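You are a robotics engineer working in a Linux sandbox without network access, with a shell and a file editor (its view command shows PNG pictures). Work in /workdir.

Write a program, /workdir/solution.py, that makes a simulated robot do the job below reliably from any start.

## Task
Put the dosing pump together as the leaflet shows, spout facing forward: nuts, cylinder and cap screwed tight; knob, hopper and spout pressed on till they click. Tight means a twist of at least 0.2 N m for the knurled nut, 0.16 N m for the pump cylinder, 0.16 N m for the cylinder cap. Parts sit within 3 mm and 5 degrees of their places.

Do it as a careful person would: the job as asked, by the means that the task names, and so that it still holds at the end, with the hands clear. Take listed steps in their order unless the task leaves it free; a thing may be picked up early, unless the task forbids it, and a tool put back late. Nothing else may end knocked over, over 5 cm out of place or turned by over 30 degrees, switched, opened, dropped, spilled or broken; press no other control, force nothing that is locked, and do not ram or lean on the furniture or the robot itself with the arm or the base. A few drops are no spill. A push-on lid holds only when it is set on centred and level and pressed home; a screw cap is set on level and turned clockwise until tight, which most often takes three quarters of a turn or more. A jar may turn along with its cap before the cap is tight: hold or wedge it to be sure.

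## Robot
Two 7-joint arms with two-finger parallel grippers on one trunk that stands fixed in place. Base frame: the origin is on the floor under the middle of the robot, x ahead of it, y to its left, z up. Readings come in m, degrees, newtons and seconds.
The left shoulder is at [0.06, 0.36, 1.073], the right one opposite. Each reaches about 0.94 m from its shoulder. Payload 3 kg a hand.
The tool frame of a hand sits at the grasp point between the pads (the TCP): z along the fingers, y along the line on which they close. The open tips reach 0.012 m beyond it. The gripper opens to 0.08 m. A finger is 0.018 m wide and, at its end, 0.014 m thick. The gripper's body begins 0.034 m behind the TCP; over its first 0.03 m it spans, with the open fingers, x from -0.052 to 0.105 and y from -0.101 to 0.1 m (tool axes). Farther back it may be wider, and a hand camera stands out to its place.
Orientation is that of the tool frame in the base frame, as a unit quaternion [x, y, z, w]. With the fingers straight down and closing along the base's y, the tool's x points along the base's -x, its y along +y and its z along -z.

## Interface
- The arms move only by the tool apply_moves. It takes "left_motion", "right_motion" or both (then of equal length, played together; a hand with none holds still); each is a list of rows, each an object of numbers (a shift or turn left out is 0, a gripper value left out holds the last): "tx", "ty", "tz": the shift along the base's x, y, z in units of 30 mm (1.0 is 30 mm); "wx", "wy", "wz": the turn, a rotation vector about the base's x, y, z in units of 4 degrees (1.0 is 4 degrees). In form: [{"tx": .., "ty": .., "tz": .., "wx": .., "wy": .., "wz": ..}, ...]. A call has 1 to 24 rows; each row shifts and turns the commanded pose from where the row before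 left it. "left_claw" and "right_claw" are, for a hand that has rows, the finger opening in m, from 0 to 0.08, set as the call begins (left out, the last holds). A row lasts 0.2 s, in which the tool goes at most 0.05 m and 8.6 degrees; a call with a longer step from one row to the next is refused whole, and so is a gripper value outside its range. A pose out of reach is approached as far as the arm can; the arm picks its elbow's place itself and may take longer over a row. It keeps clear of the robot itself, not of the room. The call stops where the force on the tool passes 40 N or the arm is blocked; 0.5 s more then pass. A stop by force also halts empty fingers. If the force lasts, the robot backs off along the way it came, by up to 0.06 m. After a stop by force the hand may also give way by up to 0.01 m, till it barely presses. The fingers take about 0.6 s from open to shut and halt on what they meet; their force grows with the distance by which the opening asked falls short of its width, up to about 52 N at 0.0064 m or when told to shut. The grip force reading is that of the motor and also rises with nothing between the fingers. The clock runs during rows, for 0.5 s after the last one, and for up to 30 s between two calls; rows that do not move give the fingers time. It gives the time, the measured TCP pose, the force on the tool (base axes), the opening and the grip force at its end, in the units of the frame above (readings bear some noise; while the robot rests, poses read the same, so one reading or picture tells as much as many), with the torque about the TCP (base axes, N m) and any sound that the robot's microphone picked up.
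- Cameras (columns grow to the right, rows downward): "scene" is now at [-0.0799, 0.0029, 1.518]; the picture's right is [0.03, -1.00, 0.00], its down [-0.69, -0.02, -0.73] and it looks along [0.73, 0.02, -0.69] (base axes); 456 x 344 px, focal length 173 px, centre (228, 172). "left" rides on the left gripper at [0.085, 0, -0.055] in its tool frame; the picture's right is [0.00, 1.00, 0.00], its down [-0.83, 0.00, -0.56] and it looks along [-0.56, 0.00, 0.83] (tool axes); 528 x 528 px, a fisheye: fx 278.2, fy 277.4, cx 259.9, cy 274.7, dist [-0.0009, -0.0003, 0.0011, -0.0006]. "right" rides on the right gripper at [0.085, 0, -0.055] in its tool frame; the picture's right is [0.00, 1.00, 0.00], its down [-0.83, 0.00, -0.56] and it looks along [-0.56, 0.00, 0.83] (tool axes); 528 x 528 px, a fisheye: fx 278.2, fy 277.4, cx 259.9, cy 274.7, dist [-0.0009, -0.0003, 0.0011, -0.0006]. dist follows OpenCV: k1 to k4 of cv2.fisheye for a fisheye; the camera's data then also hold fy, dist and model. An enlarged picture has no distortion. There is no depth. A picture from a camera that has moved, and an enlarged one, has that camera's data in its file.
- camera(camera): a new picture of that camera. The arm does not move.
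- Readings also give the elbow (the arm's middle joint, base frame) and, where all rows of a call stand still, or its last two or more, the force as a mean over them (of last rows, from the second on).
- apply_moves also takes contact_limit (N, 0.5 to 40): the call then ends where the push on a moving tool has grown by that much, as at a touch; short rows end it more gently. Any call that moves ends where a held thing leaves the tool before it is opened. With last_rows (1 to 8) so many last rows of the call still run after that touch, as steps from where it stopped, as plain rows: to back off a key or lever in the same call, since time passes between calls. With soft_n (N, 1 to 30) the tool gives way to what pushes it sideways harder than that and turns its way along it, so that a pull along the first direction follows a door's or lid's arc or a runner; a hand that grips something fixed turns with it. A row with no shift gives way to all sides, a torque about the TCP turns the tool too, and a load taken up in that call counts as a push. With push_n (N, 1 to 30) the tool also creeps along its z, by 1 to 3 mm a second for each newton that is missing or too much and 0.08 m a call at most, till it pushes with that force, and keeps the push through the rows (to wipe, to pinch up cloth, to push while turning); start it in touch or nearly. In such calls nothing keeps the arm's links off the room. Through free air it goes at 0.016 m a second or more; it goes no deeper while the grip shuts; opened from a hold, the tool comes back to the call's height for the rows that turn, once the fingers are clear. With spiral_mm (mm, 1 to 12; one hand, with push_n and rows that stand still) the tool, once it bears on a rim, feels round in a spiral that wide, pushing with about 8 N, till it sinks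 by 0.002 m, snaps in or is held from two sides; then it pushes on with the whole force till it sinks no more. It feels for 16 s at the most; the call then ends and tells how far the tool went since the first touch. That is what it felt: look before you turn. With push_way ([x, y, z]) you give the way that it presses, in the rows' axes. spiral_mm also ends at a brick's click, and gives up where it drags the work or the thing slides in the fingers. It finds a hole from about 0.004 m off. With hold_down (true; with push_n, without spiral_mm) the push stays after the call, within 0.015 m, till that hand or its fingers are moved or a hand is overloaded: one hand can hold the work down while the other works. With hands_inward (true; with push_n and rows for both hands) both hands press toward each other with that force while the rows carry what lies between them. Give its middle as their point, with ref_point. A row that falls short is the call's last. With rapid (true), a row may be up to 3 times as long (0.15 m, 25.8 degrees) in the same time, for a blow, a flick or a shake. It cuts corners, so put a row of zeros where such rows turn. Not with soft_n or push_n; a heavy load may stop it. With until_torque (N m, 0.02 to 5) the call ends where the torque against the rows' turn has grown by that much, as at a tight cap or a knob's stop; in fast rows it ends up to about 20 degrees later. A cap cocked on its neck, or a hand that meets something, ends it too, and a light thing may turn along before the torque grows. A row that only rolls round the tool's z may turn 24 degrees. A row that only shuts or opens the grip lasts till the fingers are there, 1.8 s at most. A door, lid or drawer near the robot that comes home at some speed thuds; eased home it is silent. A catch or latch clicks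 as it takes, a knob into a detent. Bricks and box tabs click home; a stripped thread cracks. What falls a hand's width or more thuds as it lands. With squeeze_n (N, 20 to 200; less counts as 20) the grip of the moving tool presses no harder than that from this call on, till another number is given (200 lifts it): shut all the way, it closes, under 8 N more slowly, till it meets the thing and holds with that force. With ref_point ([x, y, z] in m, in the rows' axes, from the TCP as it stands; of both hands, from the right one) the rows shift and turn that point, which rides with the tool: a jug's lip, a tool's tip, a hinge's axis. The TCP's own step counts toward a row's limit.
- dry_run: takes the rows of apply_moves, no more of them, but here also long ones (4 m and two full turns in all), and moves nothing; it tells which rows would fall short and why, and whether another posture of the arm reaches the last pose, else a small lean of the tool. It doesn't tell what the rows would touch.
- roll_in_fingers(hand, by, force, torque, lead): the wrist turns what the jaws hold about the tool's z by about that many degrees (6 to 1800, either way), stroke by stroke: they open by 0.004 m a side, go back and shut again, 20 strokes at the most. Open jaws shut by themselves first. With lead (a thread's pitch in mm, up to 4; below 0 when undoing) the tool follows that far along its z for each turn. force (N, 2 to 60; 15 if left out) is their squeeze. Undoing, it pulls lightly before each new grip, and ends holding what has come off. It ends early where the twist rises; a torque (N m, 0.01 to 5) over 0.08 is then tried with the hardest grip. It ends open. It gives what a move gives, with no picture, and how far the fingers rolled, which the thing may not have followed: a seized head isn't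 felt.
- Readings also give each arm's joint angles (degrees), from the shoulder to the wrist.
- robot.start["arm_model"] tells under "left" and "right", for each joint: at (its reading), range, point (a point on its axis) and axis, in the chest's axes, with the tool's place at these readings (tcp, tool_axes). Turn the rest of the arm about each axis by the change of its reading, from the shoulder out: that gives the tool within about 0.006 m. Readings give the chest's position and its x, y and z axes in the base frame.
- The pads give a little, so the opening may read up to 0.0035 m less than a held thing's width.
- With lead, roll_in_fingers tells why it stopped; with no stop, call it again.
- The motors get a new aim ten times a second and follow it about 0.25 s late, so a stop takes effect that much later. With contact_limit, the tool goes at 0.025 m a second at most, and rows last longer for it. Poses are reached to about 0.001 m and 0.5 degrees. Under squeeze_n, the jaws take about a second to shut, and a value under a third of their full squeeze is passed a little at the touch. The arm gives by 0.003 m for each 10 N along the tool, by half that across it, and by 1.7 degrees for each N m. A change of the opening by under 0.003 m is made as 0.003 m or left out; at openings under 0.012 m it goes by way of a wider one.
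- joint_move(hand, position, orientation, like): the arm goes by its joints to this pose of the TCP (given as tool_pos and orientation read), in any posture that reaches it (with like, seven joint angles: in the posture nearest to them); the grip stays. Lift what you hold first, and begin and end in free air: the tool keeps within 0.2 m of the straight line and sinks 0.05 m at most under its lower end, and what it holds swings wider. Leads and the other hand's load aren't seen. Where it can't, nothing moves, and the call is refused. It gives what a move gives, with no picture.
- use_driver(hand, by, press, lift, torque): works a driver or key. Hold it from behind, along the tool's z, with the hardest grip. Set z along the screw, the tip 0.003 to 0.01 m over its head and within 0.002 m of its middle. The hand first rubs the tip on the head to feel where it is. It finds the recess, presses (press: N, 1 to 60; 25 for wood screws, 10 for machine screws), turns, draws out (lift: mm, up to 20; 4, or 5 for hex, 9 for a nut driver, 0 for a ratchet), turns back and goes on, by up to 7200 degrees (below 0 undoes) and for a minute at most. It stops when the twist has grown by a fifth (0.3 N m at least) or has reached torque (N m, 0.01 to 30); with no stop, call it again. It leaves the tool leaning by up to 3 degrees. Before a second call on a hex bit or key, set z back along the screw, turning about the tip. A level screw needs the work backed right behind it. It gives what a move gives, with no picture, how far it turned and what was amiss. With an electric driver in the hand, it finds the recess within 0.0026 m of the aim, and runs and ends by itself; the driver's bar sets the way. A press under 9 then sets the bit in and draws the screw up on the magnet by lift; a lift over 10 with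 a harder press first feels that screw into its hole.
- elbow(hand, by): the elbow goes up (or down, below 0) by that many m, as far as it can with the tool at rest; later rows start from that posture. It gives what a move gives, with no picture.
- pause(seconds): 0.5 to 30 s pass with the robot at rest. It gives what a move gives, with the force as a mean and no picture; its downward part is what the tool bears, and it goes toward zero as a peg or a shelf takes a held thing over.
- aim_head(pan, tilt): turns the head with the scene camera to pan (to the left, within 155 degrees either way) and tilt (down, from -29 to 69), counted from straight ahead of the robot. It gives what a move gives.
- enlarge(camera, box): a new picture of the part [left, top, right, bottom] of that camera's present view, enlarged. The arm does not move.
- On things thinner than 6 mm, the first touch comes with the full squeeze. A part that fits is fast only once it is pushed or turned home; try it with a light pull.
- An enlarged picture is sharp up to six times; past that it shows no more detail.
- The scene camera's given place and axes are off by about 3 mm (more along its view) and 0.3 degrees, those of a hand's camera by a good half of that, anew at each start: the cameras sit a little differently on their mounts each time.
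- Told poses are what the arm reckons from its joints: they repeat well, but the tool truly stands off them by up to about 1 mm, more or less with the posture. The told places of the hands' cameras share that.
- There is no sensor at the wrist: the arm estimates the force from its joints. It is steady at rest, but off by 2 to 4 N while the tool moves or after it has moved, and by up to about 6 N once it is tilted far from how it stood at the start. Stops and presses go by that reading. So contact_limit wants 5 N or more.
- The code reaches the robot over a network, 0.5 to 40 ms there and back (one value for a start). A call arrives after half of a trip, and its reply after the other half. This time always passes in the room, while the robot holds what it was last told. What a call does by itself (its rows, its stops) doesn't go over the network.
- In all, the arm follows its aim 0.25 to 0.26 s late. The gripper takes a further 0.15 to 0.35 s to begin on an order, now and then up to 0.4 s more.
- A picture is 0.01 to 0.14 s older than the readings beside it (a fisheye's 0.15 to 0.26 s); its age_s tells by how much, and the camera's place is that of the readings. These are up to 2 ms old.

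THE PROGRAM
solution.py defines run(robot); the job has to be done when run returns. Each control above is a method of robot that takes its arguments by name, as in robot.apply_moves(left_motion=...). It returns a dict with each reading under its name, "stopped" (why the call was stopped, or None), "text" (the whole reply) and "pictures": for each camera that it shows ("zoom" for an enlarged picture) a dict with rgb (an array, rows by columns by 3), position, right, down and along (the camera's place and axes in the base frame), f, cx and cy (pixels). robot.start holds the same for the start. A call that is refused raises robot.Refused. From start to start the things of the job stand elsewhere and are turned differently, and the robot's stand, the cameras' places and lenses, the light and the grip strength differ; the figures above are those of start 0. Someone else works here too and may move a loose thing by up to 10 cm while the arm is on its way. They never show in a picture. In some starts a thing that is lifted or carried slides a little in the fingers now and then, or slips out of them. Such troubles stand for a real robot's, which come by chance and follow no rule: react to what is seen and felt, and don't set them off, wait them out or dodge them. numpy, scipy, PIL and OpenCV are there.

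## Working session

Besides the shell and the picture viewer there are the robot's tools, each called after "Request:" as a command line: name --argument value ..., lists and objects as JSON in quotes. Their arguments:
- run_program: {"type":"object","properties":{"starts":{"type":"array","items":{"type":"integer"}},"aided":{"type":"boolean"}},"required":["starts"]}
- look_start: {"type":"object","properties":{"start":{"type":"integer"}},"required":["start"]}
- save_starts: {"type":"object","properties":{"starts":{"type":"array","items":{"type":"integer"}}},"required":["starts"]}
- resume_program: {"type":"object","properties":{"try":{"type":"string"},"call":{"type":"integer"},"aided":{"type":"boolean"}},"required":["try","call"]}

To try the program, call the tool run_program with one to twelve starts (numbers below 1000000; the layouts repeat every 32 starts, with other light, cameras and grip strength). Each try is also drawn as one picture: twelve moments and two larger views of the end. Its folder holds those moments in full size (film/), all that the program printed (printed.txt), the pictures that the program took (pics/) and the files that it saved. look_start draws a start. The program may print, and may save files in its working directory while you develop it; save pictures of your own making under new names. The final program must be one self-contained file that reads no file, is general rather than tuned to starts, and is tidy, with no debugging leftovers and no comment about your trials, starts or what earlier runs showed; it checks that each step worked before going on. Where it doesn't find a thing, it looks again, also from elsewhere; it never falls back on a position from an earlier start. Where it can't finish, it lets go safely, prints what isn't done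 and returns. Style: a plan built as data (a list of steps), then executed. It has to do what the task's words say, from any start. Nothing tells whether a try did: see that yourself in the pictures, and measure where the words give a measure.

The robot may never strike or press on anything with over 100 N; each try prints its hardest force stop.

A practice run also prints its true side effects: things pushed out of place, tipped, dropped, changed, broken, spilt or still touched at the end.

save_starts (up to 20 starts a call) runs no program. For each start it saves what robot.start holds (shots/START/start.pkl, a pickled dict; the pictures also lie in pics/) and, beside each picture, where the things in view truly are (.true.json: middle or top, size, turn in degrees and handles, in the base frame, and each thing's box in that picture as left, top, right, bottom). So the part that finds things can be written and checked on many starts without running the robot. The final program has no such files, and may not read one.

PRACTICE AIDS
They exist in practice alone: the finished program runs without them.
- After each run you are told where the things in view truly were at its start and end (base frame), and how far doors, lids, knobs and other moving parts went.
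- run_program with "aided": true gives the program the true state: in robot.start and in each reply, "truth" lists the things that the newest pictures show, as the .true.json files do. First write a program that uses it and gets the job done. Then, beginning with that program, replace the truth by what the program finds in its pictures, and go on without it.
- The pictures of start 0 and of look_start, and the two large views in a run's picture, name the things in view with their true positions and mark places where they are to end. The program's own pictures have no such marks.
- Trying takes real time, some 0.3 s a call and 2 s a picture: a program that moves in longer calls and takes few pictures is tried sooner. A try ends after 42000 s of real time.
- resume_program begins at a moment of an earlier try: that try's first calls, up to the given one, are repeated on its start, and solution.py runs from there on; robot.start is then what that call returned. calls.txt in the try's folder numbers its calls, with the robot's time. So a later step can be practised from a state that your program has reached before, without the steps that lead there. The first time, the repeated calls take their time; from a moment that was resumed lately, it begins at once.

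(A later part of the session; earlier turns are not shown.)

```bash
cd /workdir; sed -n 520,1011p dev/p3_job.py
```

```text
    above = raised(frame(place_of(goal), pointing(heading(goal))), 80 * MM)
    bench.use(hand).travel(above)
    hand.travel(raised(goal, 35 * MM))
    hand.move(raised(goal, -MM), contact_limit=8, still=1)
    if hand.pose[2, 3] > goal[2, 3] + 15 * MM:
        raise Setback(f"the {part.kind} met something on its way down")
    pose, hand.load = hand.pose @ grip, None
    if tilt_of(pose) < 45:
        pose = resting(part.model, np.r_[middle_of(part.model, pose)[:2], bench.floor(place_of(pose))], levelled(pose)[:3, :3])
    bench.loose.insert(0, Part(part.kind, pose, stray=True))
    hand.move(claw=hand.width + 12 * MM, still=1)
    clear = drawn_back(hand.aim, 20 * MM)
    hand.move(clear, raised(clear, 20 * MM + part.model.height), firmly=True)
    hand.travel(raised(frame(place_of(hand.aim), above[:3, :3]), 0))


def best_move(bench, part, posts):
    """The cost, the hand and the hold of the best way to take a part up and set it down better."""
    options = [(np.inf, None, None)]
    for hand in bench.hands:
        picks = []
        for holds in part.holds():
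            poses = part.pose @ holds
            holds = holds[(poses[:, 2, 2] < -0.55) & (hand.reach_to_spare(poses) > 0)]
            if len(holds):
                cost = cost_of_taking(bench, hand, part, holds, posts)
                picks.append((cost.min(), holds[np.argmin(cost)]))
        spots = free_spots(bench, hand, part) if picks else None
        for cost, hold in sorted(picks, key=lambda pick: pick[0]):
            if cost < min(6 * HOPELESS, *(option[0] for option in options)):
                grasp = drawn_back(hold, shortfall(bench, part, (part.pose @ hold)[None])[0])
                options.append((cost + way_down(bench, hand, part, inverse(grasp), spots)[0], hand, hold))
    return min(options, key=lambda option: option[0])


def rearrange(bench, part):
    """Sets down better a part that can't be mounted from where it lies, or else moves what is in its way."""
    cost, hand, hold = best_move(bench, part, bench.posts(part))
    options = [(cost, part, hand, hold)]
    for other in bench.loose if cost > 1.5 * HOPELESS else ():
        if other is not part and apart(place_of(other.pose), place_of(part.pose)) < 0.15:
            then = best_move(bench, part, bench.posts(part, other))[0]
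            if then < cost - 15:
                first, hand, hold = best_move(bench, other, bench.posts(other))
                options.append((first + then + 5, other, hand, hold))
    cost, chosen, hand, hold = min(options, key=lambda option: option[0])
    if cost > 8 * HOPELESS:
        bench.loose.remove(part)
        bench.misses.append(part)
        raise Setback(f"no hand gets at the {part.kind}")
    pick_up(bench, hand, chosen, hold)
    set_down(bench, hand)


# ---------------------------------------------------------------- steps

class Survey:
    """Calibrates the cameras and finds the trays, the parts and the stand."""

    def __str__(self):
        return "finding the parts"

    def do(self, bench):
        for hand, plates in ((bench.right, False), (bench.left, True)):
            bench.use(hand).travel(frame((0.72, 0.39 if plates else -0.22, 1.02), pointing(0)), claw=0.08)
            hand.calibrate()
            view = hand.view()
            bench.note_front(view)
            kinds = [kind for kind in GRIPS if bool(MODELS[kind].length) == plates]
            tray = bench.note_tray(hand, view)
            bench.scan(hand, kinds, around(place_of(tray), 0.14))
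            bench.note_rests(tray)
        bench.find_stand()
        corners = [MODELS["stand"].box(bench.stand, 0), MODELS["tray"].box(bench.trays["right"], 0)]
        bench.back = np.max(corners, (0, 1))[0] + 30 * MM


class BringNear:
    """Draws the stand by its studs to where the arms can work on it with the tool upright.

    Points of the table are complex numbers here. A stand that is pulled by one stud trails
    behind it like a cart, with TRAIL for its wheelbase."""
    TRAIL = 0.2
    SIDES = np.array([-1, 1])[:, None, None]
    WAYS = np.exp(1j * np.radians(np.arange(0, 360, 15)))[:, None]
    LENGTHS = np.arange(1, 11) * 0.02
    RIM = np.r_[np.add.outer((-60j, 60j), np.linspace(-120, 120, 13)).ravel(),
                np.add.outer((-120, 120), np.linspace(-40j, 40j, 5)).ravel()] * MM

    def __str__(self):
        return "bringing the stand within reach"

    def room(self, bench, centres, axes):
        """How far the stand keeps from the trays, from parts outside them and from tipping over the table's edge."""
        rim = centres[..., None] + axes[..., None] * self.RIM
        strays = [post for part in bench.loose if part.pose[2, 3] < TRAY for post in part.posts()]
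        return np.min([15 * MM + 3 * (rim.real.min(-1) - bench.front)]
                      + [outside(tray, rim).min(-1) for tray in bench.trays.values()]
                      + [np.abs(rim - flat(post)).min(-1) - post[2] for post in strays], 0)

    @staticmethod
    def awkwardness(bench, cover, centres, axes):
        """The cost of working on the stand there: for reach and for turning the cover to fit it."""
        left, right = bench.hands
        studs = np.max([np.abs(centres + u * MM * axes - flat(right.shoulder)) for u in (-STUD, STUD)], 0)
        rolls = [np.angle(axis / (centre - flat(left.shoulder)), deg=True) + 45
                 for centre, axis in ((centres, axes), (flat(place_of(cover)), flat(cover[:, 0])))]
        return (lack(-studs, -0.775, 5 * MM) + lack(-np.abs(centres - flat(left.shoulder)), -0.77, 5 * MM)
                + np.min([strain(rolls[0] + flip) + strain(rolls[1] + flip) for flip in (0, 180)], 0).clip(0, 14))

    def pulls(self, bench, centre, axis):
        """Where each pull (by side, way and length) takes the stand, and what it costs."""
        end = axis * self.SIDES
        angle = np.angle(end / self.WAYS)
        after = self.WAYS * np.exp(2j * np.arctan(np.tan(angle / 2) * np.exp(-self.LENGTHS / self.TRAIL)))
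        start = centre + STUD * MM * end
        finish = start + self.WAYS * self.LENGTHS
        centres, axes = finish - STUD * MM * after, after * self.SIDES
        wanted = min(15 * MM, self.room(bench, np.array(centre), np.array(axis)))
        tightest = np.minimum.accumulate(self.room(bench, centres, axes), -1)
        stretch = np.min([np.maximum(np.abs(start - flat(hand.shoulder)), np.abs(finish - flat(hand.shoulder)))
                          for hand in bench.hands], 0)
        cost = (3 + 8 * self.LENGTHS + lack(tightest, wanted, 4 * MM) + lack(-stretch, -0.785, 4 * MM)
                + lack(-np.abs(angle), -1.8, 0.2))
        return np.stack([centres, axes, cost], -1).reshape(-1, 3)

    def best_pull(self, bench):
        """The stud and the shift that begin the best way of up to three pulls; None if the stand may stay."""
        cover = bench.find("cover").pose
        centre, axis = flat(place_of(bench.stand)), flat(bench.stand[:, 0])
        least, choice = self.awkwardness(bench, cover, centre, axis), None
        ends = self.pulls(bench, centre, axis)
        firsts = np.arange(len(ends))
        for pulls_left in (2, 1, 0):
            costs, awkward = ends[:, 2].real, self.awkwardness(bench, cover, ends[:, 0], ends[:, 1])
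            index = np.argmin(costs + awkward)
            if costs[index] + awkward[index] < least:
                least, choice = costs[index] + awkward[index], firsts[index]
            order = [i for i in np.argsort(costs + 0.3 * np.sqrt(awkward))[:20000] if costs[i] + 3 < least]
            if not order or not pulls_left:
                break
            cells = np.round(ends[order, 0] / 0.025) + 1000 * np.round(np.angle(ends[order, 1]) / 0.2)
            order = np.array(order)[np.sort(np.unique(cells, return_index=True)[1])[:150]]
            ends = np.vstack([self.pulls(bench, *ends[i, :2]) + (0, 0, costs[i]) for i in order])
            firsts = np.repeat(firsts[order], len(ends) // len(order))
        if choice is None:
            return None
        side, way, length = np.unravel_index(choice, (2, len(self.WAYS), len(self.LENGTHS)))
        shift = self.WAYS[way, 0] * self.LENGTHS[length]
        return STUD * self.SIDES[side, 0, 0], np.array([shift.real, shift.imag, 0])

    @staticmethod
    def pull(bench, u, shift):
        stud, posts = place_of(bench.site(u, 60)), bench.posts()
        posts = posts[np.linalg.norm(posts[:, :2] - stud[:2], axis=1) > MM]
        poses = np.array([frame(stud, pointing(yaw)) for yaw in range(0, 360, 10)])
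        across = np.abs(poses[:, :3, 0] @ shift) / np.linalg.norm(shift)
        costs = np.array([np.max([hand.drawbacks(frame(share * shift) @ poses, 0.04, posts) for share in (0, 0.5, 1)], 0)
                          + 2 * across + np.abs(hand.roll(poses) - hand.wrist) / 200 + 2 * (hand is not bench.busy)
                          for hand in bench.hands])
        which, index = np.unravel_index(np.argmin(costs), costs.shape)
        hand = bench.use(bench.hands[which])
        hand.travel(raised(poses[index], 60 * MM), claw=0.04)
        bench.measure_stand(hand, stud + lattice((-60, 60), (-60, 60), (-46, 19)))
        grasp = frame(place_of(bench.site(u, 60)), poses[index, :3, :3])
        if hand.move(raised(grasp, 40 * MM), grasp, contact_limit=8):
            raise Setback("the fingers met something on the way to the stud")
        hand.close_on(7.5 * MM, 200)
        hand.move(raised(grasp, 8 * MM), frame(shift + 8 * MM * UP) @ grasp, contact_limit=36)
        hand.move(frame((*hand.aim[:2, 3], grasp[2, 3]), grasp[:3, :3]), stride=4 * MM)
        hand.move(claw=0.04, still=1)
        bench.stand = frame(place_of(hand.pose) - place_of(grasp)) @ bench.stand
        hand.rise(45 * MM)

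    def do(self, bench):
        for _ in range(6):
            pull = self.best_pull(bench)
            if pull is None:
                return
            self.pull(bench, *pull)
            bench.find_stand()


def hand_over(bench, part, height, width, above=35):
    """Brings a hand upright over a fitted part and measures the stand there.

    Gives the hand, and its pose with the TCP on the part's axis at this height (mm) over the table."""
    u = part.pose[0, 3] / MM
    poses = np.array([frame(place_of(bench.site(u, height)), pointing(yaw)) for yaw in range(0, 360, 5)])
    watched = moved(bench.stand @ part.pose, UP * part.model.height)
    costs = np.array([hand.drawbacks(poses, width, bench.posts(part), watched)
                      + np.abs(hand.roll(poses) - hand.wrist) / 100 + 5 * (hand is not bench.busy)
                      for hand in bench.hands])
    which, index = np.unravel_index(np.argmin(costs), costs.shape)
    if costs.min() > 2 * HOPELESS:
        raise Setback(f"no hand gets at the {part.kind}")
    hand = bench.use(bench.hands[which])
    hand.travel(raised(poses[index], above * MM), claw=width)
    bench.measure_stand(hand, part.model.box(bench.stand @ part.pose, 18 * MM), without=part)
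    return hand, frame(place_of(bench.site(u, height)), poses[index, :3, :3])


def push_down(bench, part, depths):
    """Pushes on a fitted part with the fingertips, by these further depths (mm) or till it clicks."""
    top = (part.pose[2, 3] + part.model.height) / MM
    hand, pose = hand_over(bench, part, top + 12, max(0, GRIPS[part.kind].width - 16) * MM)
    hand.settle(raised(pose, 12 * MM))
    hand.clicked, bias = False, hand.force
    hand.rise(-16 * MM, contact_limit=8)
    for depth in depths:
        giving = np.clip(hand.force - bias, -10, 10) * (0.15 * MM, 0.15 * MM, 0)
        if hand.clicked or hand.move(frame(giving - depth * MM * UP) @ hand.aim, stride=9 * MM, firmly=True):
            break
    hand.move(frame((*hand.aim[:2, 3], pose[2, 3] + 35 * MM), hand.aim[:3, :3]), still=2)
    hand.resume_aim()
    return hand.clicked


class Press:
    """Presses a part on till it clicks."""

    def __str__(self):
        return "pressing it on"

    def do(self, bench, part):
        part.fast = part.fast or push_down(bench, part, (4, 4, 4, 3, 9))
        if not part.fast:
            raise Setback(f"the {part.kind} didn't click")


@dataclass
class Screw:
    """Runs a part down its thread in long strokes of the wrist, then tightens it to the torque."""
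    height: float   # of the TCP over the table, mm
    degrees: float  # about how far it turns
    pitch: float
    torque: float
    STROKE = 264

    def __str__(self):
        return "screwing it tight"

    def do(self, bench, part):
        opening = (GRIPS[part.kind].width + 10) * MM
        hand, pose = hand_over(bench, part, self.height, opening)
        hand.move(raised(pose, 25 * MM))
        hand.settle(pose)
        back = hand.wrist - self.STROKE / 2
        for _ in range(int(self.degrees / self.STROKE) + 2):
            hand.spin(back, claw=opening)
            back = -self.STROKE
            if hand.spin(self.STROKE, claw=0, squeeze_n=22, until_torque=0.45):
                break
        hand.spin(hand.wrist, claw=opening)
        tight = any(hand.screw_home(self.torque, self.pitch) for _ in range(3))
        hand.rise(40 * MM, claw=opening, still=2)
        hand.resume_aim()
        if not tight:
            raise Setback(f"the {part.kind} didn't come tight")


@dataclass
class Mount:
    """Brings a part to its place; heights are those of its foot over the table, in mm."""
    kind: str
    u: float        # its place along the stand
    entry: float    # where it meets what guides it
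    release: float  # where it is let go
    home: float     # where it ends
    finish: object = None
    pin: str = ""   # the pin that it is aimed at, if it goes over one
    slack: float = 2.5  # how far over its home it may stay

    def __str__(self):
        side = "" if self.u == 0 else " on the IN side" if self.u < 0 else " on the OUT side"
        return f"setting the {self.kind} in{side}" + (f" and {self.finish}" if self.finish else "")

    def choose(self, bench, part):
        """The cost, the hand, its hold and the part's turn at its place that have the fewest drawbacks."""
        grip, posts = GRIPS[self.kind], bench.posts(part)
        options = [(np.inf,)]
        for hand in () if part.fallen else bench.hands:
            for holds in part.holds():
                picks, places = part.pose @ holds, bench.site(self.u, self.release) @ holds
                if min(hand.reach_to_spare(picks).max(), hand.reach_to_spare(places).max()) < 0:
                    continue
                picking = cost_of_taking(bench, hand, part, holds, posts) + abs(lean_of(holds[0])) / 12
                placing = hand.drawbacks(places, (grip.width + 10) * MM, posts, place_of(bench.site(self.u, self.entry)))
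                cost = picking[:, None] + placing + np.abs(hand.roll(picks)[:, None] - hand.roll(places)) / 100
                i, j = np.unravel_index(np.argmin(cost), cost.shape)
                options.append((cost[i, j], hand, holds[i], holds[j] @ inverse(holds[i])))
        return min(options, key=lambda option: option[0])

    def take(self, bench):
        for bearable in HOPELESS * np.array([1, 2, 2, 2]):
            part = bench.find(self.kind)
            cost, *choice = self.choose(bench, part)
            if cost < bearable:
                hand, hold, turning = choice
                pick_up(bench, hand, part, hold)
                hand.load.goal = frame((self.u * MM, 0, self.release * MM)) @ turning
                return hand
            rearrange(bench, part)
        raise Setback(f"no hand can take the {self.kind} to its place")

    def aim(self, bench, hand):
        """Carries the part over its place, and measures both; gives the part's pose at the entry."""
        load, model = hand.load, MODELS[self.kind]
        entry = raised(load.goal, (self.entry - self.release) * MM)
        hover = raised(bench.stand @ entry, 25 * MM)
        if model.length:
            hover = min((hover @ frame((0, side * 65 * MM, -8 * MM)) for side in (-1, 1)),
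                        key=lambda pose: apart(place_of(pose), hand.shoulder))
        hand.travel(hover @ inverse(load.grip))
        bench.measure_load(hand)
        if model.length:
            picture = bench.measure_stand(hand, model.box(bench.site(0, 14), 30 * MM))
        else:
            picture = bench.measure_stand(hand, moved(bench.stand @ entry, lattice((-32, 32), (-32, 32), -8)))
        entry = bench.stand @ entry
        if self.pin:
            pin = min((bench.site(u, self.entry) for u in ((-STUD, STUD) if model.length else [self.u])),
                      key=lambda pose: apart(place_of(pose), picture.eye))
            tip = fit(picture, group([PINS[self.pin]]), pin, (1.5 * MM, 1.5 * MM, 0.03 * MM, 0.3, 0.3, 1e-3),
                      2 * MM, bench.screens(hand))
            if tip.support > 0.35:
                entry[:2, 3] += tip.pose[:2, 3] - pin[:2, 3]
        return entry

    def lower(self, bench, hand, pose, height):
        """Lowers the part from a pose to a height (mm), and wiggles it off what it catches on.

        Gives the pose into which its guides have led it, or None if it stays caught."""
        part, bottom, caught = hand.load.part, TABLE + height * MM, pose[2, 3]

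        def tool_at(z):
            return frame((*pose[:2, 3], z), pose[:3, :3]) @ inverse(hand.load.grip)

        for radius, swinging in ((2, True), (2, False), (3, True), (3, False), (0, False)):
            hand.move(tool_at(bottom - 1.2 * MM), contact_limit=14 if part.model.length else 9, still=1)
            if part.model.length:
                bench.measure_load(hand)
            now = hand.pose @ hand.load.grip
            spine = moved(now, part.spine())
            highest, low_end = spine[:, 2].max(), spine[np.argmin(spine[:, 2])]
            if highest < caught - 1.5 * MM:
                pose, caught = levelled(now), highest
            if highest < bottom + 1.8 * MM:
                return pose
            if radius:
                hand.move(tool_at(highest + 0.5 * MM), contact_limit=25)
                one_end_in = highest > low_end[2] + 2.5 * MM
                hand.wiggle(4 * MM, radius * MM, low_end if swinging and one_end_in else None, contact_limit=25)
        return None

    def set_in(self, bench):
        hand = bench.busy
        if hand.load and (hand.load.goal is None or hand.load.tries == 2):
            set_down(bench, hand)
        if not hand.load:
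            hand = self.take(bench)
        hand.load.tries += 1
        entry, plate = self.aim(bench, hand), MODELS[self.kind].length > 0
        if plate:
            hand.move(raised(entry, 17 * MM) @ inverse(hand.load.grip))
        hand.settle(raised(entry, 4 * MM) @ inverse(hand.load.grip))
        hand.clicked, pose = False, entry
        for height in (*(STUD_STAGES if plate else ()), self.release):
            pose = self.lower(bench, hand, pose, height)
            if pose is None:
                hand.rise(entry[2, 3] + 8 * MM - (hand.pose @ hand.load.grip)[2, 3], contact_limit=25)
                raise Setback(f"the {self.kind} didn't go in")
        part = Part(self.kind, hand.load.goal, hand.clicked)
        bench.fitted.append(part)
        hand.load = None
        hand.move(claw=hand.width + 10 * MM, still=1)
        hand.rise((110 if plate else 35) * MM, still=2)
        hand.resume_aim()
        return part

    def check(self, bench, part):
        """Makes sure that the part is at home; else it counts as loose, or as lost."""
        hand = bench.busy
        part.pose[2, 3] = self.home * MM
        bench.measure_stand(hand, part.model.box(bench.stand @ part.pose, 18 * MM), without=part)
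        seen = bench.inspect(hand, part)
        if seen is None:
            bench.fitted.remove(part)
            bench.last_seen[self.kind] = place_of(bench.stand @ part.pose)
            raise Setback(f"the {self.kind} is not at its place")
        if moved(seen, part.spine())[:, 2].max() > TABLE + (self.home + self.slack) * MM:
            if not self.finish:
                bench.fitted.remove(part)
                bench.loose.insert(0, Part(self.kind, seen))
            raise Setback(f"the {self.kind} sits too high")

    def do(self, bench):
        part = next((part for part in bench.fitted if part.kind == self.kind and abs(part.pose[0, 3] - self.u * MM) < MM), None)
        if part is None:
            part = self.set_in(bench)
        elif not self.finish:
            hand_over(bench, part, self.entry + 30, 0.08, 70 if part.model.length else 0)
        if self.finish:
            self.finish.do(bench, part)
        self.check(bench, part)


@dataclass
class Align:
    """Turns a fitted part about its axis till it faces the stand's front."""
    kind: str

    def __str__(self):
        return f"turning the {self.kind} to face forward"

    def do(self, bench):
        part, grip = next(part for part in bench.fitted if part.kind == self.kind), GRIPS[self.kind]
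        holds = np.vstack(part.holds())
        for _ in range(4):
            poses = bench.stand @ part.pose @ holds
            costs = np.array([hand.drawbacks(poses, part.opening, bench.posts(part)) + 5 * (hand is not bench.busy)
                              + np.abs(hand.roll(poses) - hand.wrist) / 100 for hand in bench.hands])
            which, index = np.unravel_index(np.argmin(costs), costs.shape)
            hand = bench.use(bench.hands[which])
            hand.travel(raised(poses[index], 40 * MM), claw=part.opening)
            bench.measure_stand(hand, part.model.box(bench.stand @ part.pose, 30 * MM), without=part)
            seen, wanted = bench.inspect(hand, part), bench.stand @ part.pose
            if seen is None:
                raise Setback(f"the {self.kind} can't be made out")
            error = wrapped(yaw_of(seen) - yaw_of(wanted))
            if abs(error) < 2:
                return
            hand.move(wanted @ upright((0, 0, MM), error) @ holds[index], contact_limit=8)
            hand.close_on(grip.width * MM, grip.squeeze)
            hand.move(wanted @ upright((0, 0, MM)) @ holds[index], still=1)
            hand.move(claw=hand.width + 10 * MM, still=1)
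        raise Setback(f"the {self.kind} doesn't face forward")


NUT = Screw(height=84, degrees=2200, pitch=1.25, torque=0.3)
PLAN = [
    Survey(),
    BringNear(),
    Mount("block", 0, entry=79, release=14, home=14, pin="stud"),
    Mount("seat", -PORT, entry=44, release=38, home=26),
    Mount("seat", PORT, entry=44, release=38, home=26),
    Mount("ball", -PORT, entry=47, release=47, home=32),
    Mount("ball", PORT, entry=47, release=47, home=32),
    Mount("gasket", 0, entry=79, release=55.5, home=44, pin="stud", slack=9),
    Mount("cover", 0, entry=79, release=47, home=47, pin="stud"),
    Mount("nut", -STUD, entry=79, release=75, home=67, finish=NUT, pin="stud"),
    Mount("nut", STUD, entry=79, release=75, home=67, finish=NUT, pin="stud"),
    Mount("cylinder", 0, entry=67, release=61, home=57, finish=Screw(height=128, degrees=720, pitch=1.5, torque=0.25)),
    Mount("piston", 0, entry=133, release=72, home=72),
    Mount("cap", 0, entry=172, release=128, home=124, pin="rod",
          finish=Screw(height=144, degrees=720, pitch=1.5, torque=0.25)),
    Mount("knob", 0, entry=172, release=165, home=164, finish=Press(), pin="rod"),
    Mount("hopper", -PORT, entry=67, release=58, home=57, finish=Press()),
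    Mount("spout", PORT, entry=67, release=58, home=57, finish=Press()),
    Align("spout"),
]
ATTEMPTS = 10


def carry_out(step, bench, refused):
    """Does a step, with further attempts after setbacks; tells whether it is done."""
    for attempt in range(ATTEMPTS):
        try:
            if attempt:
                bench.recover()
            step.do(bench)
            return True
        except (Setback, refused) as trouble:
            print(f"Setback in {step}: {trouble}")
    return False


def run(robot):
    bench = Bench(robot)
    remaining = list(PLAN)
    while remaining and carry_out(remaining[0], bench, robot.Refused):
        print(f"Done: {remaining.pop(0)}")
    for step in remaining:
        print(f"Not done: {step}")
    try:
        if remaining:
            bench.recover()
        if bench.busy and bench.busy.load:
            set_down(bench, bench.busy)
        bench.use(None)
    except (Setback, robot.Refused) as trouble:
        print(f"Not done: taking the hands away ({trouble})")
```

```bash
cd /workdir; sed -n 1,380p dev/p1_vision.py
```

```text
"""Assembles the dosing pump: the plan is the list PLAN at the end, run() works through it."""
from dataclasses import dataclass, replace
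from functools import partial

import cv2
import numpy as np
from scipy.spatial.transform import Rotation

MM = 1e-3
TABLE = 0.740
TRAY = TABLE + 5 * MM
UP = np.array([0.0, 0.0, 1.0])


# ---------------------------------------------------------------- frames

def frame(position=(0, 0, 0), rotation=None):
    pose = np.eye(4)
    pose[:3, 3] = position
    if rotation is not None:
        pose[:3, :3] = rotation
    return pose


def turn(axis, degrees):
    return Rotation.from_euler(axis, degrees, degrees=True).as_matrix()


def upright(position, yaw=0.0):
    return frame(position, turn("z", yaw))


def twist(step):
    """The pose made by a shift (m) and a rotation vector (degrees)."""
    return frame(step[:3], cv2.Rodrigues(np.radians(np.asarray(step[3:], float)))[0])


def moved(pose, points):
    return np.asarray(points, float) @ pose[:3, :3].T + pose[:3, 3]


def inverse(pose):
    return frame(-pose[:3, :3].T @ pose[:3, 3], pose[:3, :3].T)


def place_of(pose):
    return pose[:3, 3].copy()


def yaw_of(pose):
    return float(np.degrees(np.arctan2(pose[1, 0], pose[0, 0])))


def levelled(pose):
    return upright(pose[:3, 3], yaw_of(pose))


def tilt_of(pose):
    return float(np.degrees(np.arccos(np.clip(pose[2, 2], -1, 1))))


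def wrapped(degrees, period=360.0):
    return (degrees + period / 2) % period - period / 2


def apart(a, b):
    """The level distance of two points."""
    return float(np.hypot(a[0] - b[0], a[1] - b[1]))


def circle(count):
    angles = (np.arange(count) + 0.5) * 2 * np.pi / count
    return np.stack([np.cos(angles), np.sin(angles), 0 * angles], 1)


# ---------------------------------------------------------------- pictures

class Picture:
    """A camera picture, scaled so that the table top is white, and where it was taken from."""

    def __init__(self, data, pose=None, white=(185.0, 175.0, 165.0)):
        u, _, vt = np.linalg.svd(np.array([data["right"], data["down"], data["along"]]).T)
        self.pose = frame(data["position"], u @ vt) if pose is None else pose
        self.focal = np.array([data["f"], data.get("fy", data["f"])])
        self.centre = np.array([data["cx"], data["cy"]]) - 0.5
        self.dist = data.get("dist") if data.get("model") == "fisheye" else None
        rgb = np.asarray(data["rgb"], np.float32) / np.float32(white)
        self.rgb = cv2.GaussianBlur(rgb, (0, 0), 0.7)

    @property
    def eye(self):
        return self.pose[:3, 3]

    def project(self, points, pose=None):
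        pose = self.pose if pose is None else pose
        local = (points - pose[:3, 3]) @ pose[:3, :3]
        if self.dist is None:
            scale = 1 / np.maximum(local[..., 2], 1e-4)
        else:
            radius = np.hypot(local[..., 0], local[..., 1]) + 1e-12
            angle = np.arctan2(radius, local[..., 2])
            scale = angle * np.polyval([*self.dist[::-1], 1], angle ** 2) / radius
        return self.centre + self.focal * local[..., :2] * scale[..., None]

    def shows(self, pixels, border=3):
        size = np.array(self.rgb.shape[1::-1])
        inside = ((pixels > border) & (pixels < size - 1 - border)).all(-1)
        if self.dist is not None:
            inside &= np.linalg.norm((pixels - self.centre) / self.focal, axis=-1) < 1.0
        return inside

    def sample(self, pixels):
        pixels = np.clip(pixels, -10, 2000).astype(np.float32)
        return cv2.remap(self.rgb, pixels[..., 0], pixels[..., 1], cv2.INTER_LINEAR,
                         borderMode=cv2.BORDER_REPLICATE)

    def plan(self, xs, ys, height):
        """The level plane at this height seen from above (rows along x), and where it shows."""
        grid = np.stack(np.broadcast_arrays(xs[:, None], ys[None, :], height), -1)
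        pixels = self.project(grid)
        return self.sample(pixels), self.shows(pixels)


# Hue and its tolerance (degrees), then the ranges of saturation and of value.
COLOURS = {
    "teal": (192, 16, (0.09, 0.7), (0.25, 0.95)),
    "navy": (229, 18, (0.14, 0.4), (0.2, 0.85)),
    "white": (0, 999, (0.0, 0.1), (0.95, 2.0)),
    "grey": (0, 999, (0.0, 0.12), (0.6, 2.0)),
    "table": (0, 999, (0.0, 0.07), (0.75, 1.3)),
    "slate": (0, 999, (0.0, 0.1), (0.0, 0.85)),
    "black": (0, 999, (0.0, 1.0), (0.0, 0.36)),
    "red": (-3, 11, (0.28, 1.0), (0.3, 2.0)),
    "scarlet": (8, 9, (0.45, 1.0), (0.5, 2.0)),
    "orange": (24, 9, (0.22, 1.0), (0.4, 2.0)),
    "brass": (40, 9, (0.15, 1.0), (0.5, 2.0)),
    "green": (137, 18, (0.25, 1.0), (0.08, 1.3)),
    "blue": (218, 12, (0.42, 1.0), (0.3, 2.0)),
}


def likeness(rgb, colours):
    """How well pixels agree with a named colour, or with one of several ("brass or white"), from 0 to 1."""
    hsv = cv2.cvtColor(np.ascontiguousarray(rgb, np.float32), cv2.COLOR_RGB2HSV)
    misfits = []
    for colour in colours.split(" or "):
        hue, tolerance, saturations, values = COLOURS[colour]
        misfits.append((wrapped(hsv[..., 0] - hue) / tolerance) ** 4
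                       + ((hsv[..., 1] - np.clip(hsv[..., 1], *saturations)) / 0.04) ** 2
                       + ((hsv[..., 2] - np.clip(hsv[..., 2], *values)) / 0.1) ** 2)
    return np.exp(-0.5 * np.min(misfits, 0)).astype(np.float32)


# ---------------------------------------------------------------- shapes (sizes in mm)
# edges(eye) gives points on the edges that face the eye and the way each edge runs there;
# contains(points) tells which points lie inside, so that one shape can hide another.

class Lathe:
    """A turned solid; its profile of (radius, height) runs from below round the outside."""

    def __init__(self, profile, at=(0, 0, 0), rotation=None):
        self.profile = np.array(profile, float) * MM
        self.pose = frame(np.array(at) * MM, rotation)
        self.back = inverse(self.pose)
        run = np.diff(self.profile, axis=0)
        self.lengths = np.linalg.norm(run, axis=1)
        self.normals = run[:, ::-1] * [1, -1] / self.lengths[:, None]
        self.cell = 0.2 * MM
        corners = np.round(self.profile / self.cell).astype(np.int32)
        mask = np.zeros(corners.max(0)[::-1] + 4, np.uint8)
        cv2.fillPoly(mask, [corners], 1)
        self.mask = cv2.erode(mask, np.ones((3, 3), np.uint8)) > 0

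    def contains(self, points):
        local = moved(self.back, points)
        row = np.round(local[..., 2] / self.cell).astype(int)
        column = np.round(np.hypot(local[..., 0], local[..., 1]) / self.cell).astype(int)
        rows, columns = self.mask.shape
        return (row > 0) & self.mask[np.clip(row, 0, rows - 1), np.minimum(column, columns - 1)]

    def radius_near(self, height, reach):
        """Its greatest radius within reach of a height."""
        rows = self.mask[max(0, int((height - reach) / self.cell)):int((height + reach) / self.cell)]
        return (np.flatnonzero(rows.any(0)).max(initial=0) + 1) * self.cell

    def skin(self):
        """Points just under its outer side and its foot; at a grazing angle they are hidden."""
        rings = [circle(16) * r + UP * z for n, start, end, length
                 in zip(self.normals, self.profile, self.profile[1:], self.lengths) if n[0] > 0.5 or start[1] == end[1] == 0
                 for r, z in np.linspace(start, end, 2 + int(length / (7 * MM) + 0.7))[1:-1] - 0.6 * MM * n]
        return moved(self.pose, np.vstack(rings))

    def edges(self, eye):
        eye = moved(self.back, eye)
        ring = circle(48)
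        points, ways = [np.zeros((0, 3))], [np.zeros((0, 3))]
        facing = [n[0] * (ring @ eye - r) + n[1] * (eye[2] - z) > 0
                  for n, (r, z) in zip(self.normals, self.profile)]
        for i in range(1, len(self.profile) - 1):
            before, after = self.normals[i - 1], self.normals[i]
            if before[0] * after[1] - before[1] * after[0] < 0:
                continue
            seen = facing[i - 1] | facing[i]
            points.append(ring[seen] * self.profile[i, 0] + UP * self.profile[i, 1])
            ways.append(np.cross(UP, ring[seen]))
        for n, start, end, length in zip(self.normals, self.profile, self.profile[1:], self.lengths):
            if n[0] < 0.05:
                continue
            cosine = (start[0] - n[1] * (eye[2] - start[1]) / n[0]) / (np.hypot(*eye[:2]) + 1e-9)
            if abs(cosine) >= 1:
                continue
            count = int(np.ceil(length / (2.5 * MM)))
            along = start + (end - start) * ((np.arange(count) + 0.5) / count)[:, None]
            for side in (-1, 1):
                angle = np.arctan2(eye[1], eye[0]) + side * np.arccos(cosine)
                axes = np.array([[np.cos(angle), np.sin(angle), 0], UP])
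                points.append(along @ axes)
                ways.append(np.tile((end - start) @ axes / length, (count, 1)))
        return moved(self.pose, np.vstack(points)), np.vstack(ways) @ self.pose[:3, :3].T


class Ball:
    """A polished ball: its edges are its outline and the line along which it mirrors the horizon."""

    def __init__(self, radius):
        self.radius = radius * MM

    def contains(self, points):
        return np.linalg.norm(points - UP * self.radius, axis=-1) < 0.95 * self.radius

    def edges(self, eye):
        sight = eye - UP * self.radius
        share, sight = self.radius / np.linalg.norm(sight), sight / np.linalg.norm(sight)
        rim = share * sight + circle(32)[:, :2] @ np.linalg.svd(sight[None])[2][1:] * np.sqrt(1 - share ** 2)
        horizon = sight + circle(32) - 0.1 * UP
        loops = [rim, horizon / np.linalg.norm(horizon, axis=1, keepdims=True)]
        ways = np.vstack([np.roll(loop, 1, 0) - np.roll(loop, -1, 0) for loop in loops])
        return (UP + np.vstack(loops)) * self.radius, ways / np.linalg.norm(ways, axis=1, keepdims=True)


class Slab:
    """A box, or with no height a painted patch; of a box only the outline counts as edges."""

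    def __init__(self, size, at=(0, 0, 0)):
        self.size, self.at = np.array(size) * MM, np.array(at) * MM

    def contains(self, points):
        return (np.abs(points - self.at - UP * self.size[2] / 2) < self.size / 2 - 0.3 * MM).all(-1)

    def edges(self, eye):
        points, ways = [], []
        for out, way in ((0, 1), (1, 0)):
            count = int(self.size[way] / (4 * MM))
            for side in (-1, 1):
                line = np.zeros((count, 3))
                line[:, way] = ((np.arange(count) + 0.5) / count - 0.5) * (self.size[way] - 2 * MM)
                line[:, out] = side * self.size[out] / 2
                if side * (eye - self.at)[out] < self.size[out] / 2 + 2 * MM:
                    line[:, 2] = self.size[2]
                points.append(line + self.at)
                ways.append(np.tile(np.eye(3)[way], (count, 1)))
        return np.vstack(points), np.vstack(ways)


class Rim:
    """The mouth of a hole, or a painted circle, in a level face."""

    def __init__(self, diameter, at):
        self.radius, self.at = diameter * MM / 2, np.array(at) * MM

    def contains(self, points):
        return np.zeros(points.shape[:-1], bool)

    def edges(self, eye):
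        ring = circle(int(np.clip(self.radius * 2 * np.pi / (2 * MM), 20, 40)))
        return self.at + ring * self.radius, np.cross(UP, ring)


class Lines:
    """Straight marks, each given by its two ends."""

    def __init__(self, ends):
        self.ends = np.array(ends, float) * MM

    def contains(self, points):
        return np.zeros(points.shape[:-1], bool)

    def edges(self, eye):
        start, run = self.ends[:, None, 0], self.ends[:, None, 1] - self.ends[:, None, 0]
        points = start + run * np.linspace(0.1, 0.9, 8)[None, :, None]
        ways = np.broadcast_to(run / np.linalg.norm(run, axis=-1, keepdims=True), points.shape)
        return points.reshape(-1, 3), ways.reshape(-1, 3)


class Placed:
    """A shape, or a whole model, at a pose."""

    def __init__(self, shape, pose):
        self.shape, self.pose, self.back = shape, pose, inverse(pose)

    def contains(self, points):
        return self.shape.contains(moved(self.back, points))

    def edges(self, eye):
        points, ways = self.shape.edges(moved(self.back, eye))
        return moved(self.pose, points), ways @ self.pose[:3, :3].T


def dots(colour, radius, at):
    return colour, (circle(12) * radius + at) * MM


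def stripes(colour, length, offsets, height):
    xs = np.linspace(-length / 2, length / 2, 15)
    return colour, np.array([(x, y, height) for x in xs for y in offsets]) * MM


def border(colour, x, y, height):
    shares = np.linspace(-1, 1, 12)
    return colour, np.array([point for a in shares for b in (-1, 1)
                             for point in ((a * x, b * y, height), (b * x, a * y, height))]) * MM


@dataclass(eq=False)
class Model:
    """How a kind of part looks. Its origin is the middle of its foot; sizes are in m."""
    shapes: list
    paint: list          # colours and points that bear them
    face: float          # height of the level face by which it is first found
    height: float
    breadth: float       # how far it reaches from its x axis
    length: float = 0.0  # of a flat part, along its x
    period: float = 0.0  # the turn after which it looks the same; 0 if it is round
    coat: str = ""       # the colour of its side, if it can fall over
    nozzle: float = 0.0  # how far that stands out along its -y

    @property
    def squat(self):
        return not self.length and self.height < 2.5 * self.breadth

    def box(self, pose, margin):
        """The corners of a box round it."""
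        x, y = max(self.length / 2, self.breadth) + margin, self.breadth + margin
        return moved(pose, [(a, b, c) for a in (-x, x) for b in (-max(y, self.nozzle + margin / 2), y) for c in (0, self.height)])

    def edges(self, eye):
        found = [shape.edges(eye) for shape in self.shapes]
        return np.vstack([f[0] for f in found]), np.vstack([f[1] for f in found])

    def contains(self, points):
        inside = np.zeros(points.shape[:-1], bool)
        near = (points[..., 2] > 0) & (points[..., 2] < self.height) & (np.abs(points[..., 1]) < self.breadth)
        near &= np.abs(points[..., 0]) < max(self.length / 2, self.breadth)
        if near.any():
            inside[near] = np.any([shape.contains(points[near]) for shape in self.shapes], 0)
        return inside


STUD, PORT = 93, 55


def plate(height, rims, paint, period):
    holes = [Rim(diameter, (x, 0, height)) for x, diameter in rims + [(-STUD, 9.2), (STUD, 9.2)]]
    return Model([Slab((216, 48, height))] + holes, paint, height * MM, height * MM, 24 * MM, 216 * MM, period)


def turned(coat, profile, paint, face, *marks, nozzle=0):
    radius, height = np.max(profile, 0) * MM
    return Model([Lathe(profile), *marks], paint, face * MM, height, radius, 0.0, 360 if nozzle else 0, coat, nozzle * MM)


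STUD_PROFILE = [(0, 0), (4, 0), (4, 66), (3, 67), (0, 67)]
POCKETS = [(-PORT, 24.6), (0, 11.6), (PORT, 24.6)]
MODELS = {
    "tray": Model([Slab((276, 236, 11))], [border("navy", 131, 113, 11), border("table", 148, 128, 11)],
                  11 * MM, 11 * MM, 118 * MM, 276 * MM, 180),
    "stand": Model([Slab((240, 120, 12))] + [Slab((42, 22, 0), (u, -43.7, 12)) for u in (-PORT, PORT)]
                   + [Lathe(STUD_PROFILE, (u, 0, 12)) for u in (-STUD, STUD)],
                   [stripes("teal", 220, (-29, 32, 50), 12), dots("green", 9, (-PORT, -44, 12)),
                    dots("orange", 9, (PORT, -44, 12))], 12 * MM, 79 * MM, 60 * MM, 240 * MM, 360),
```

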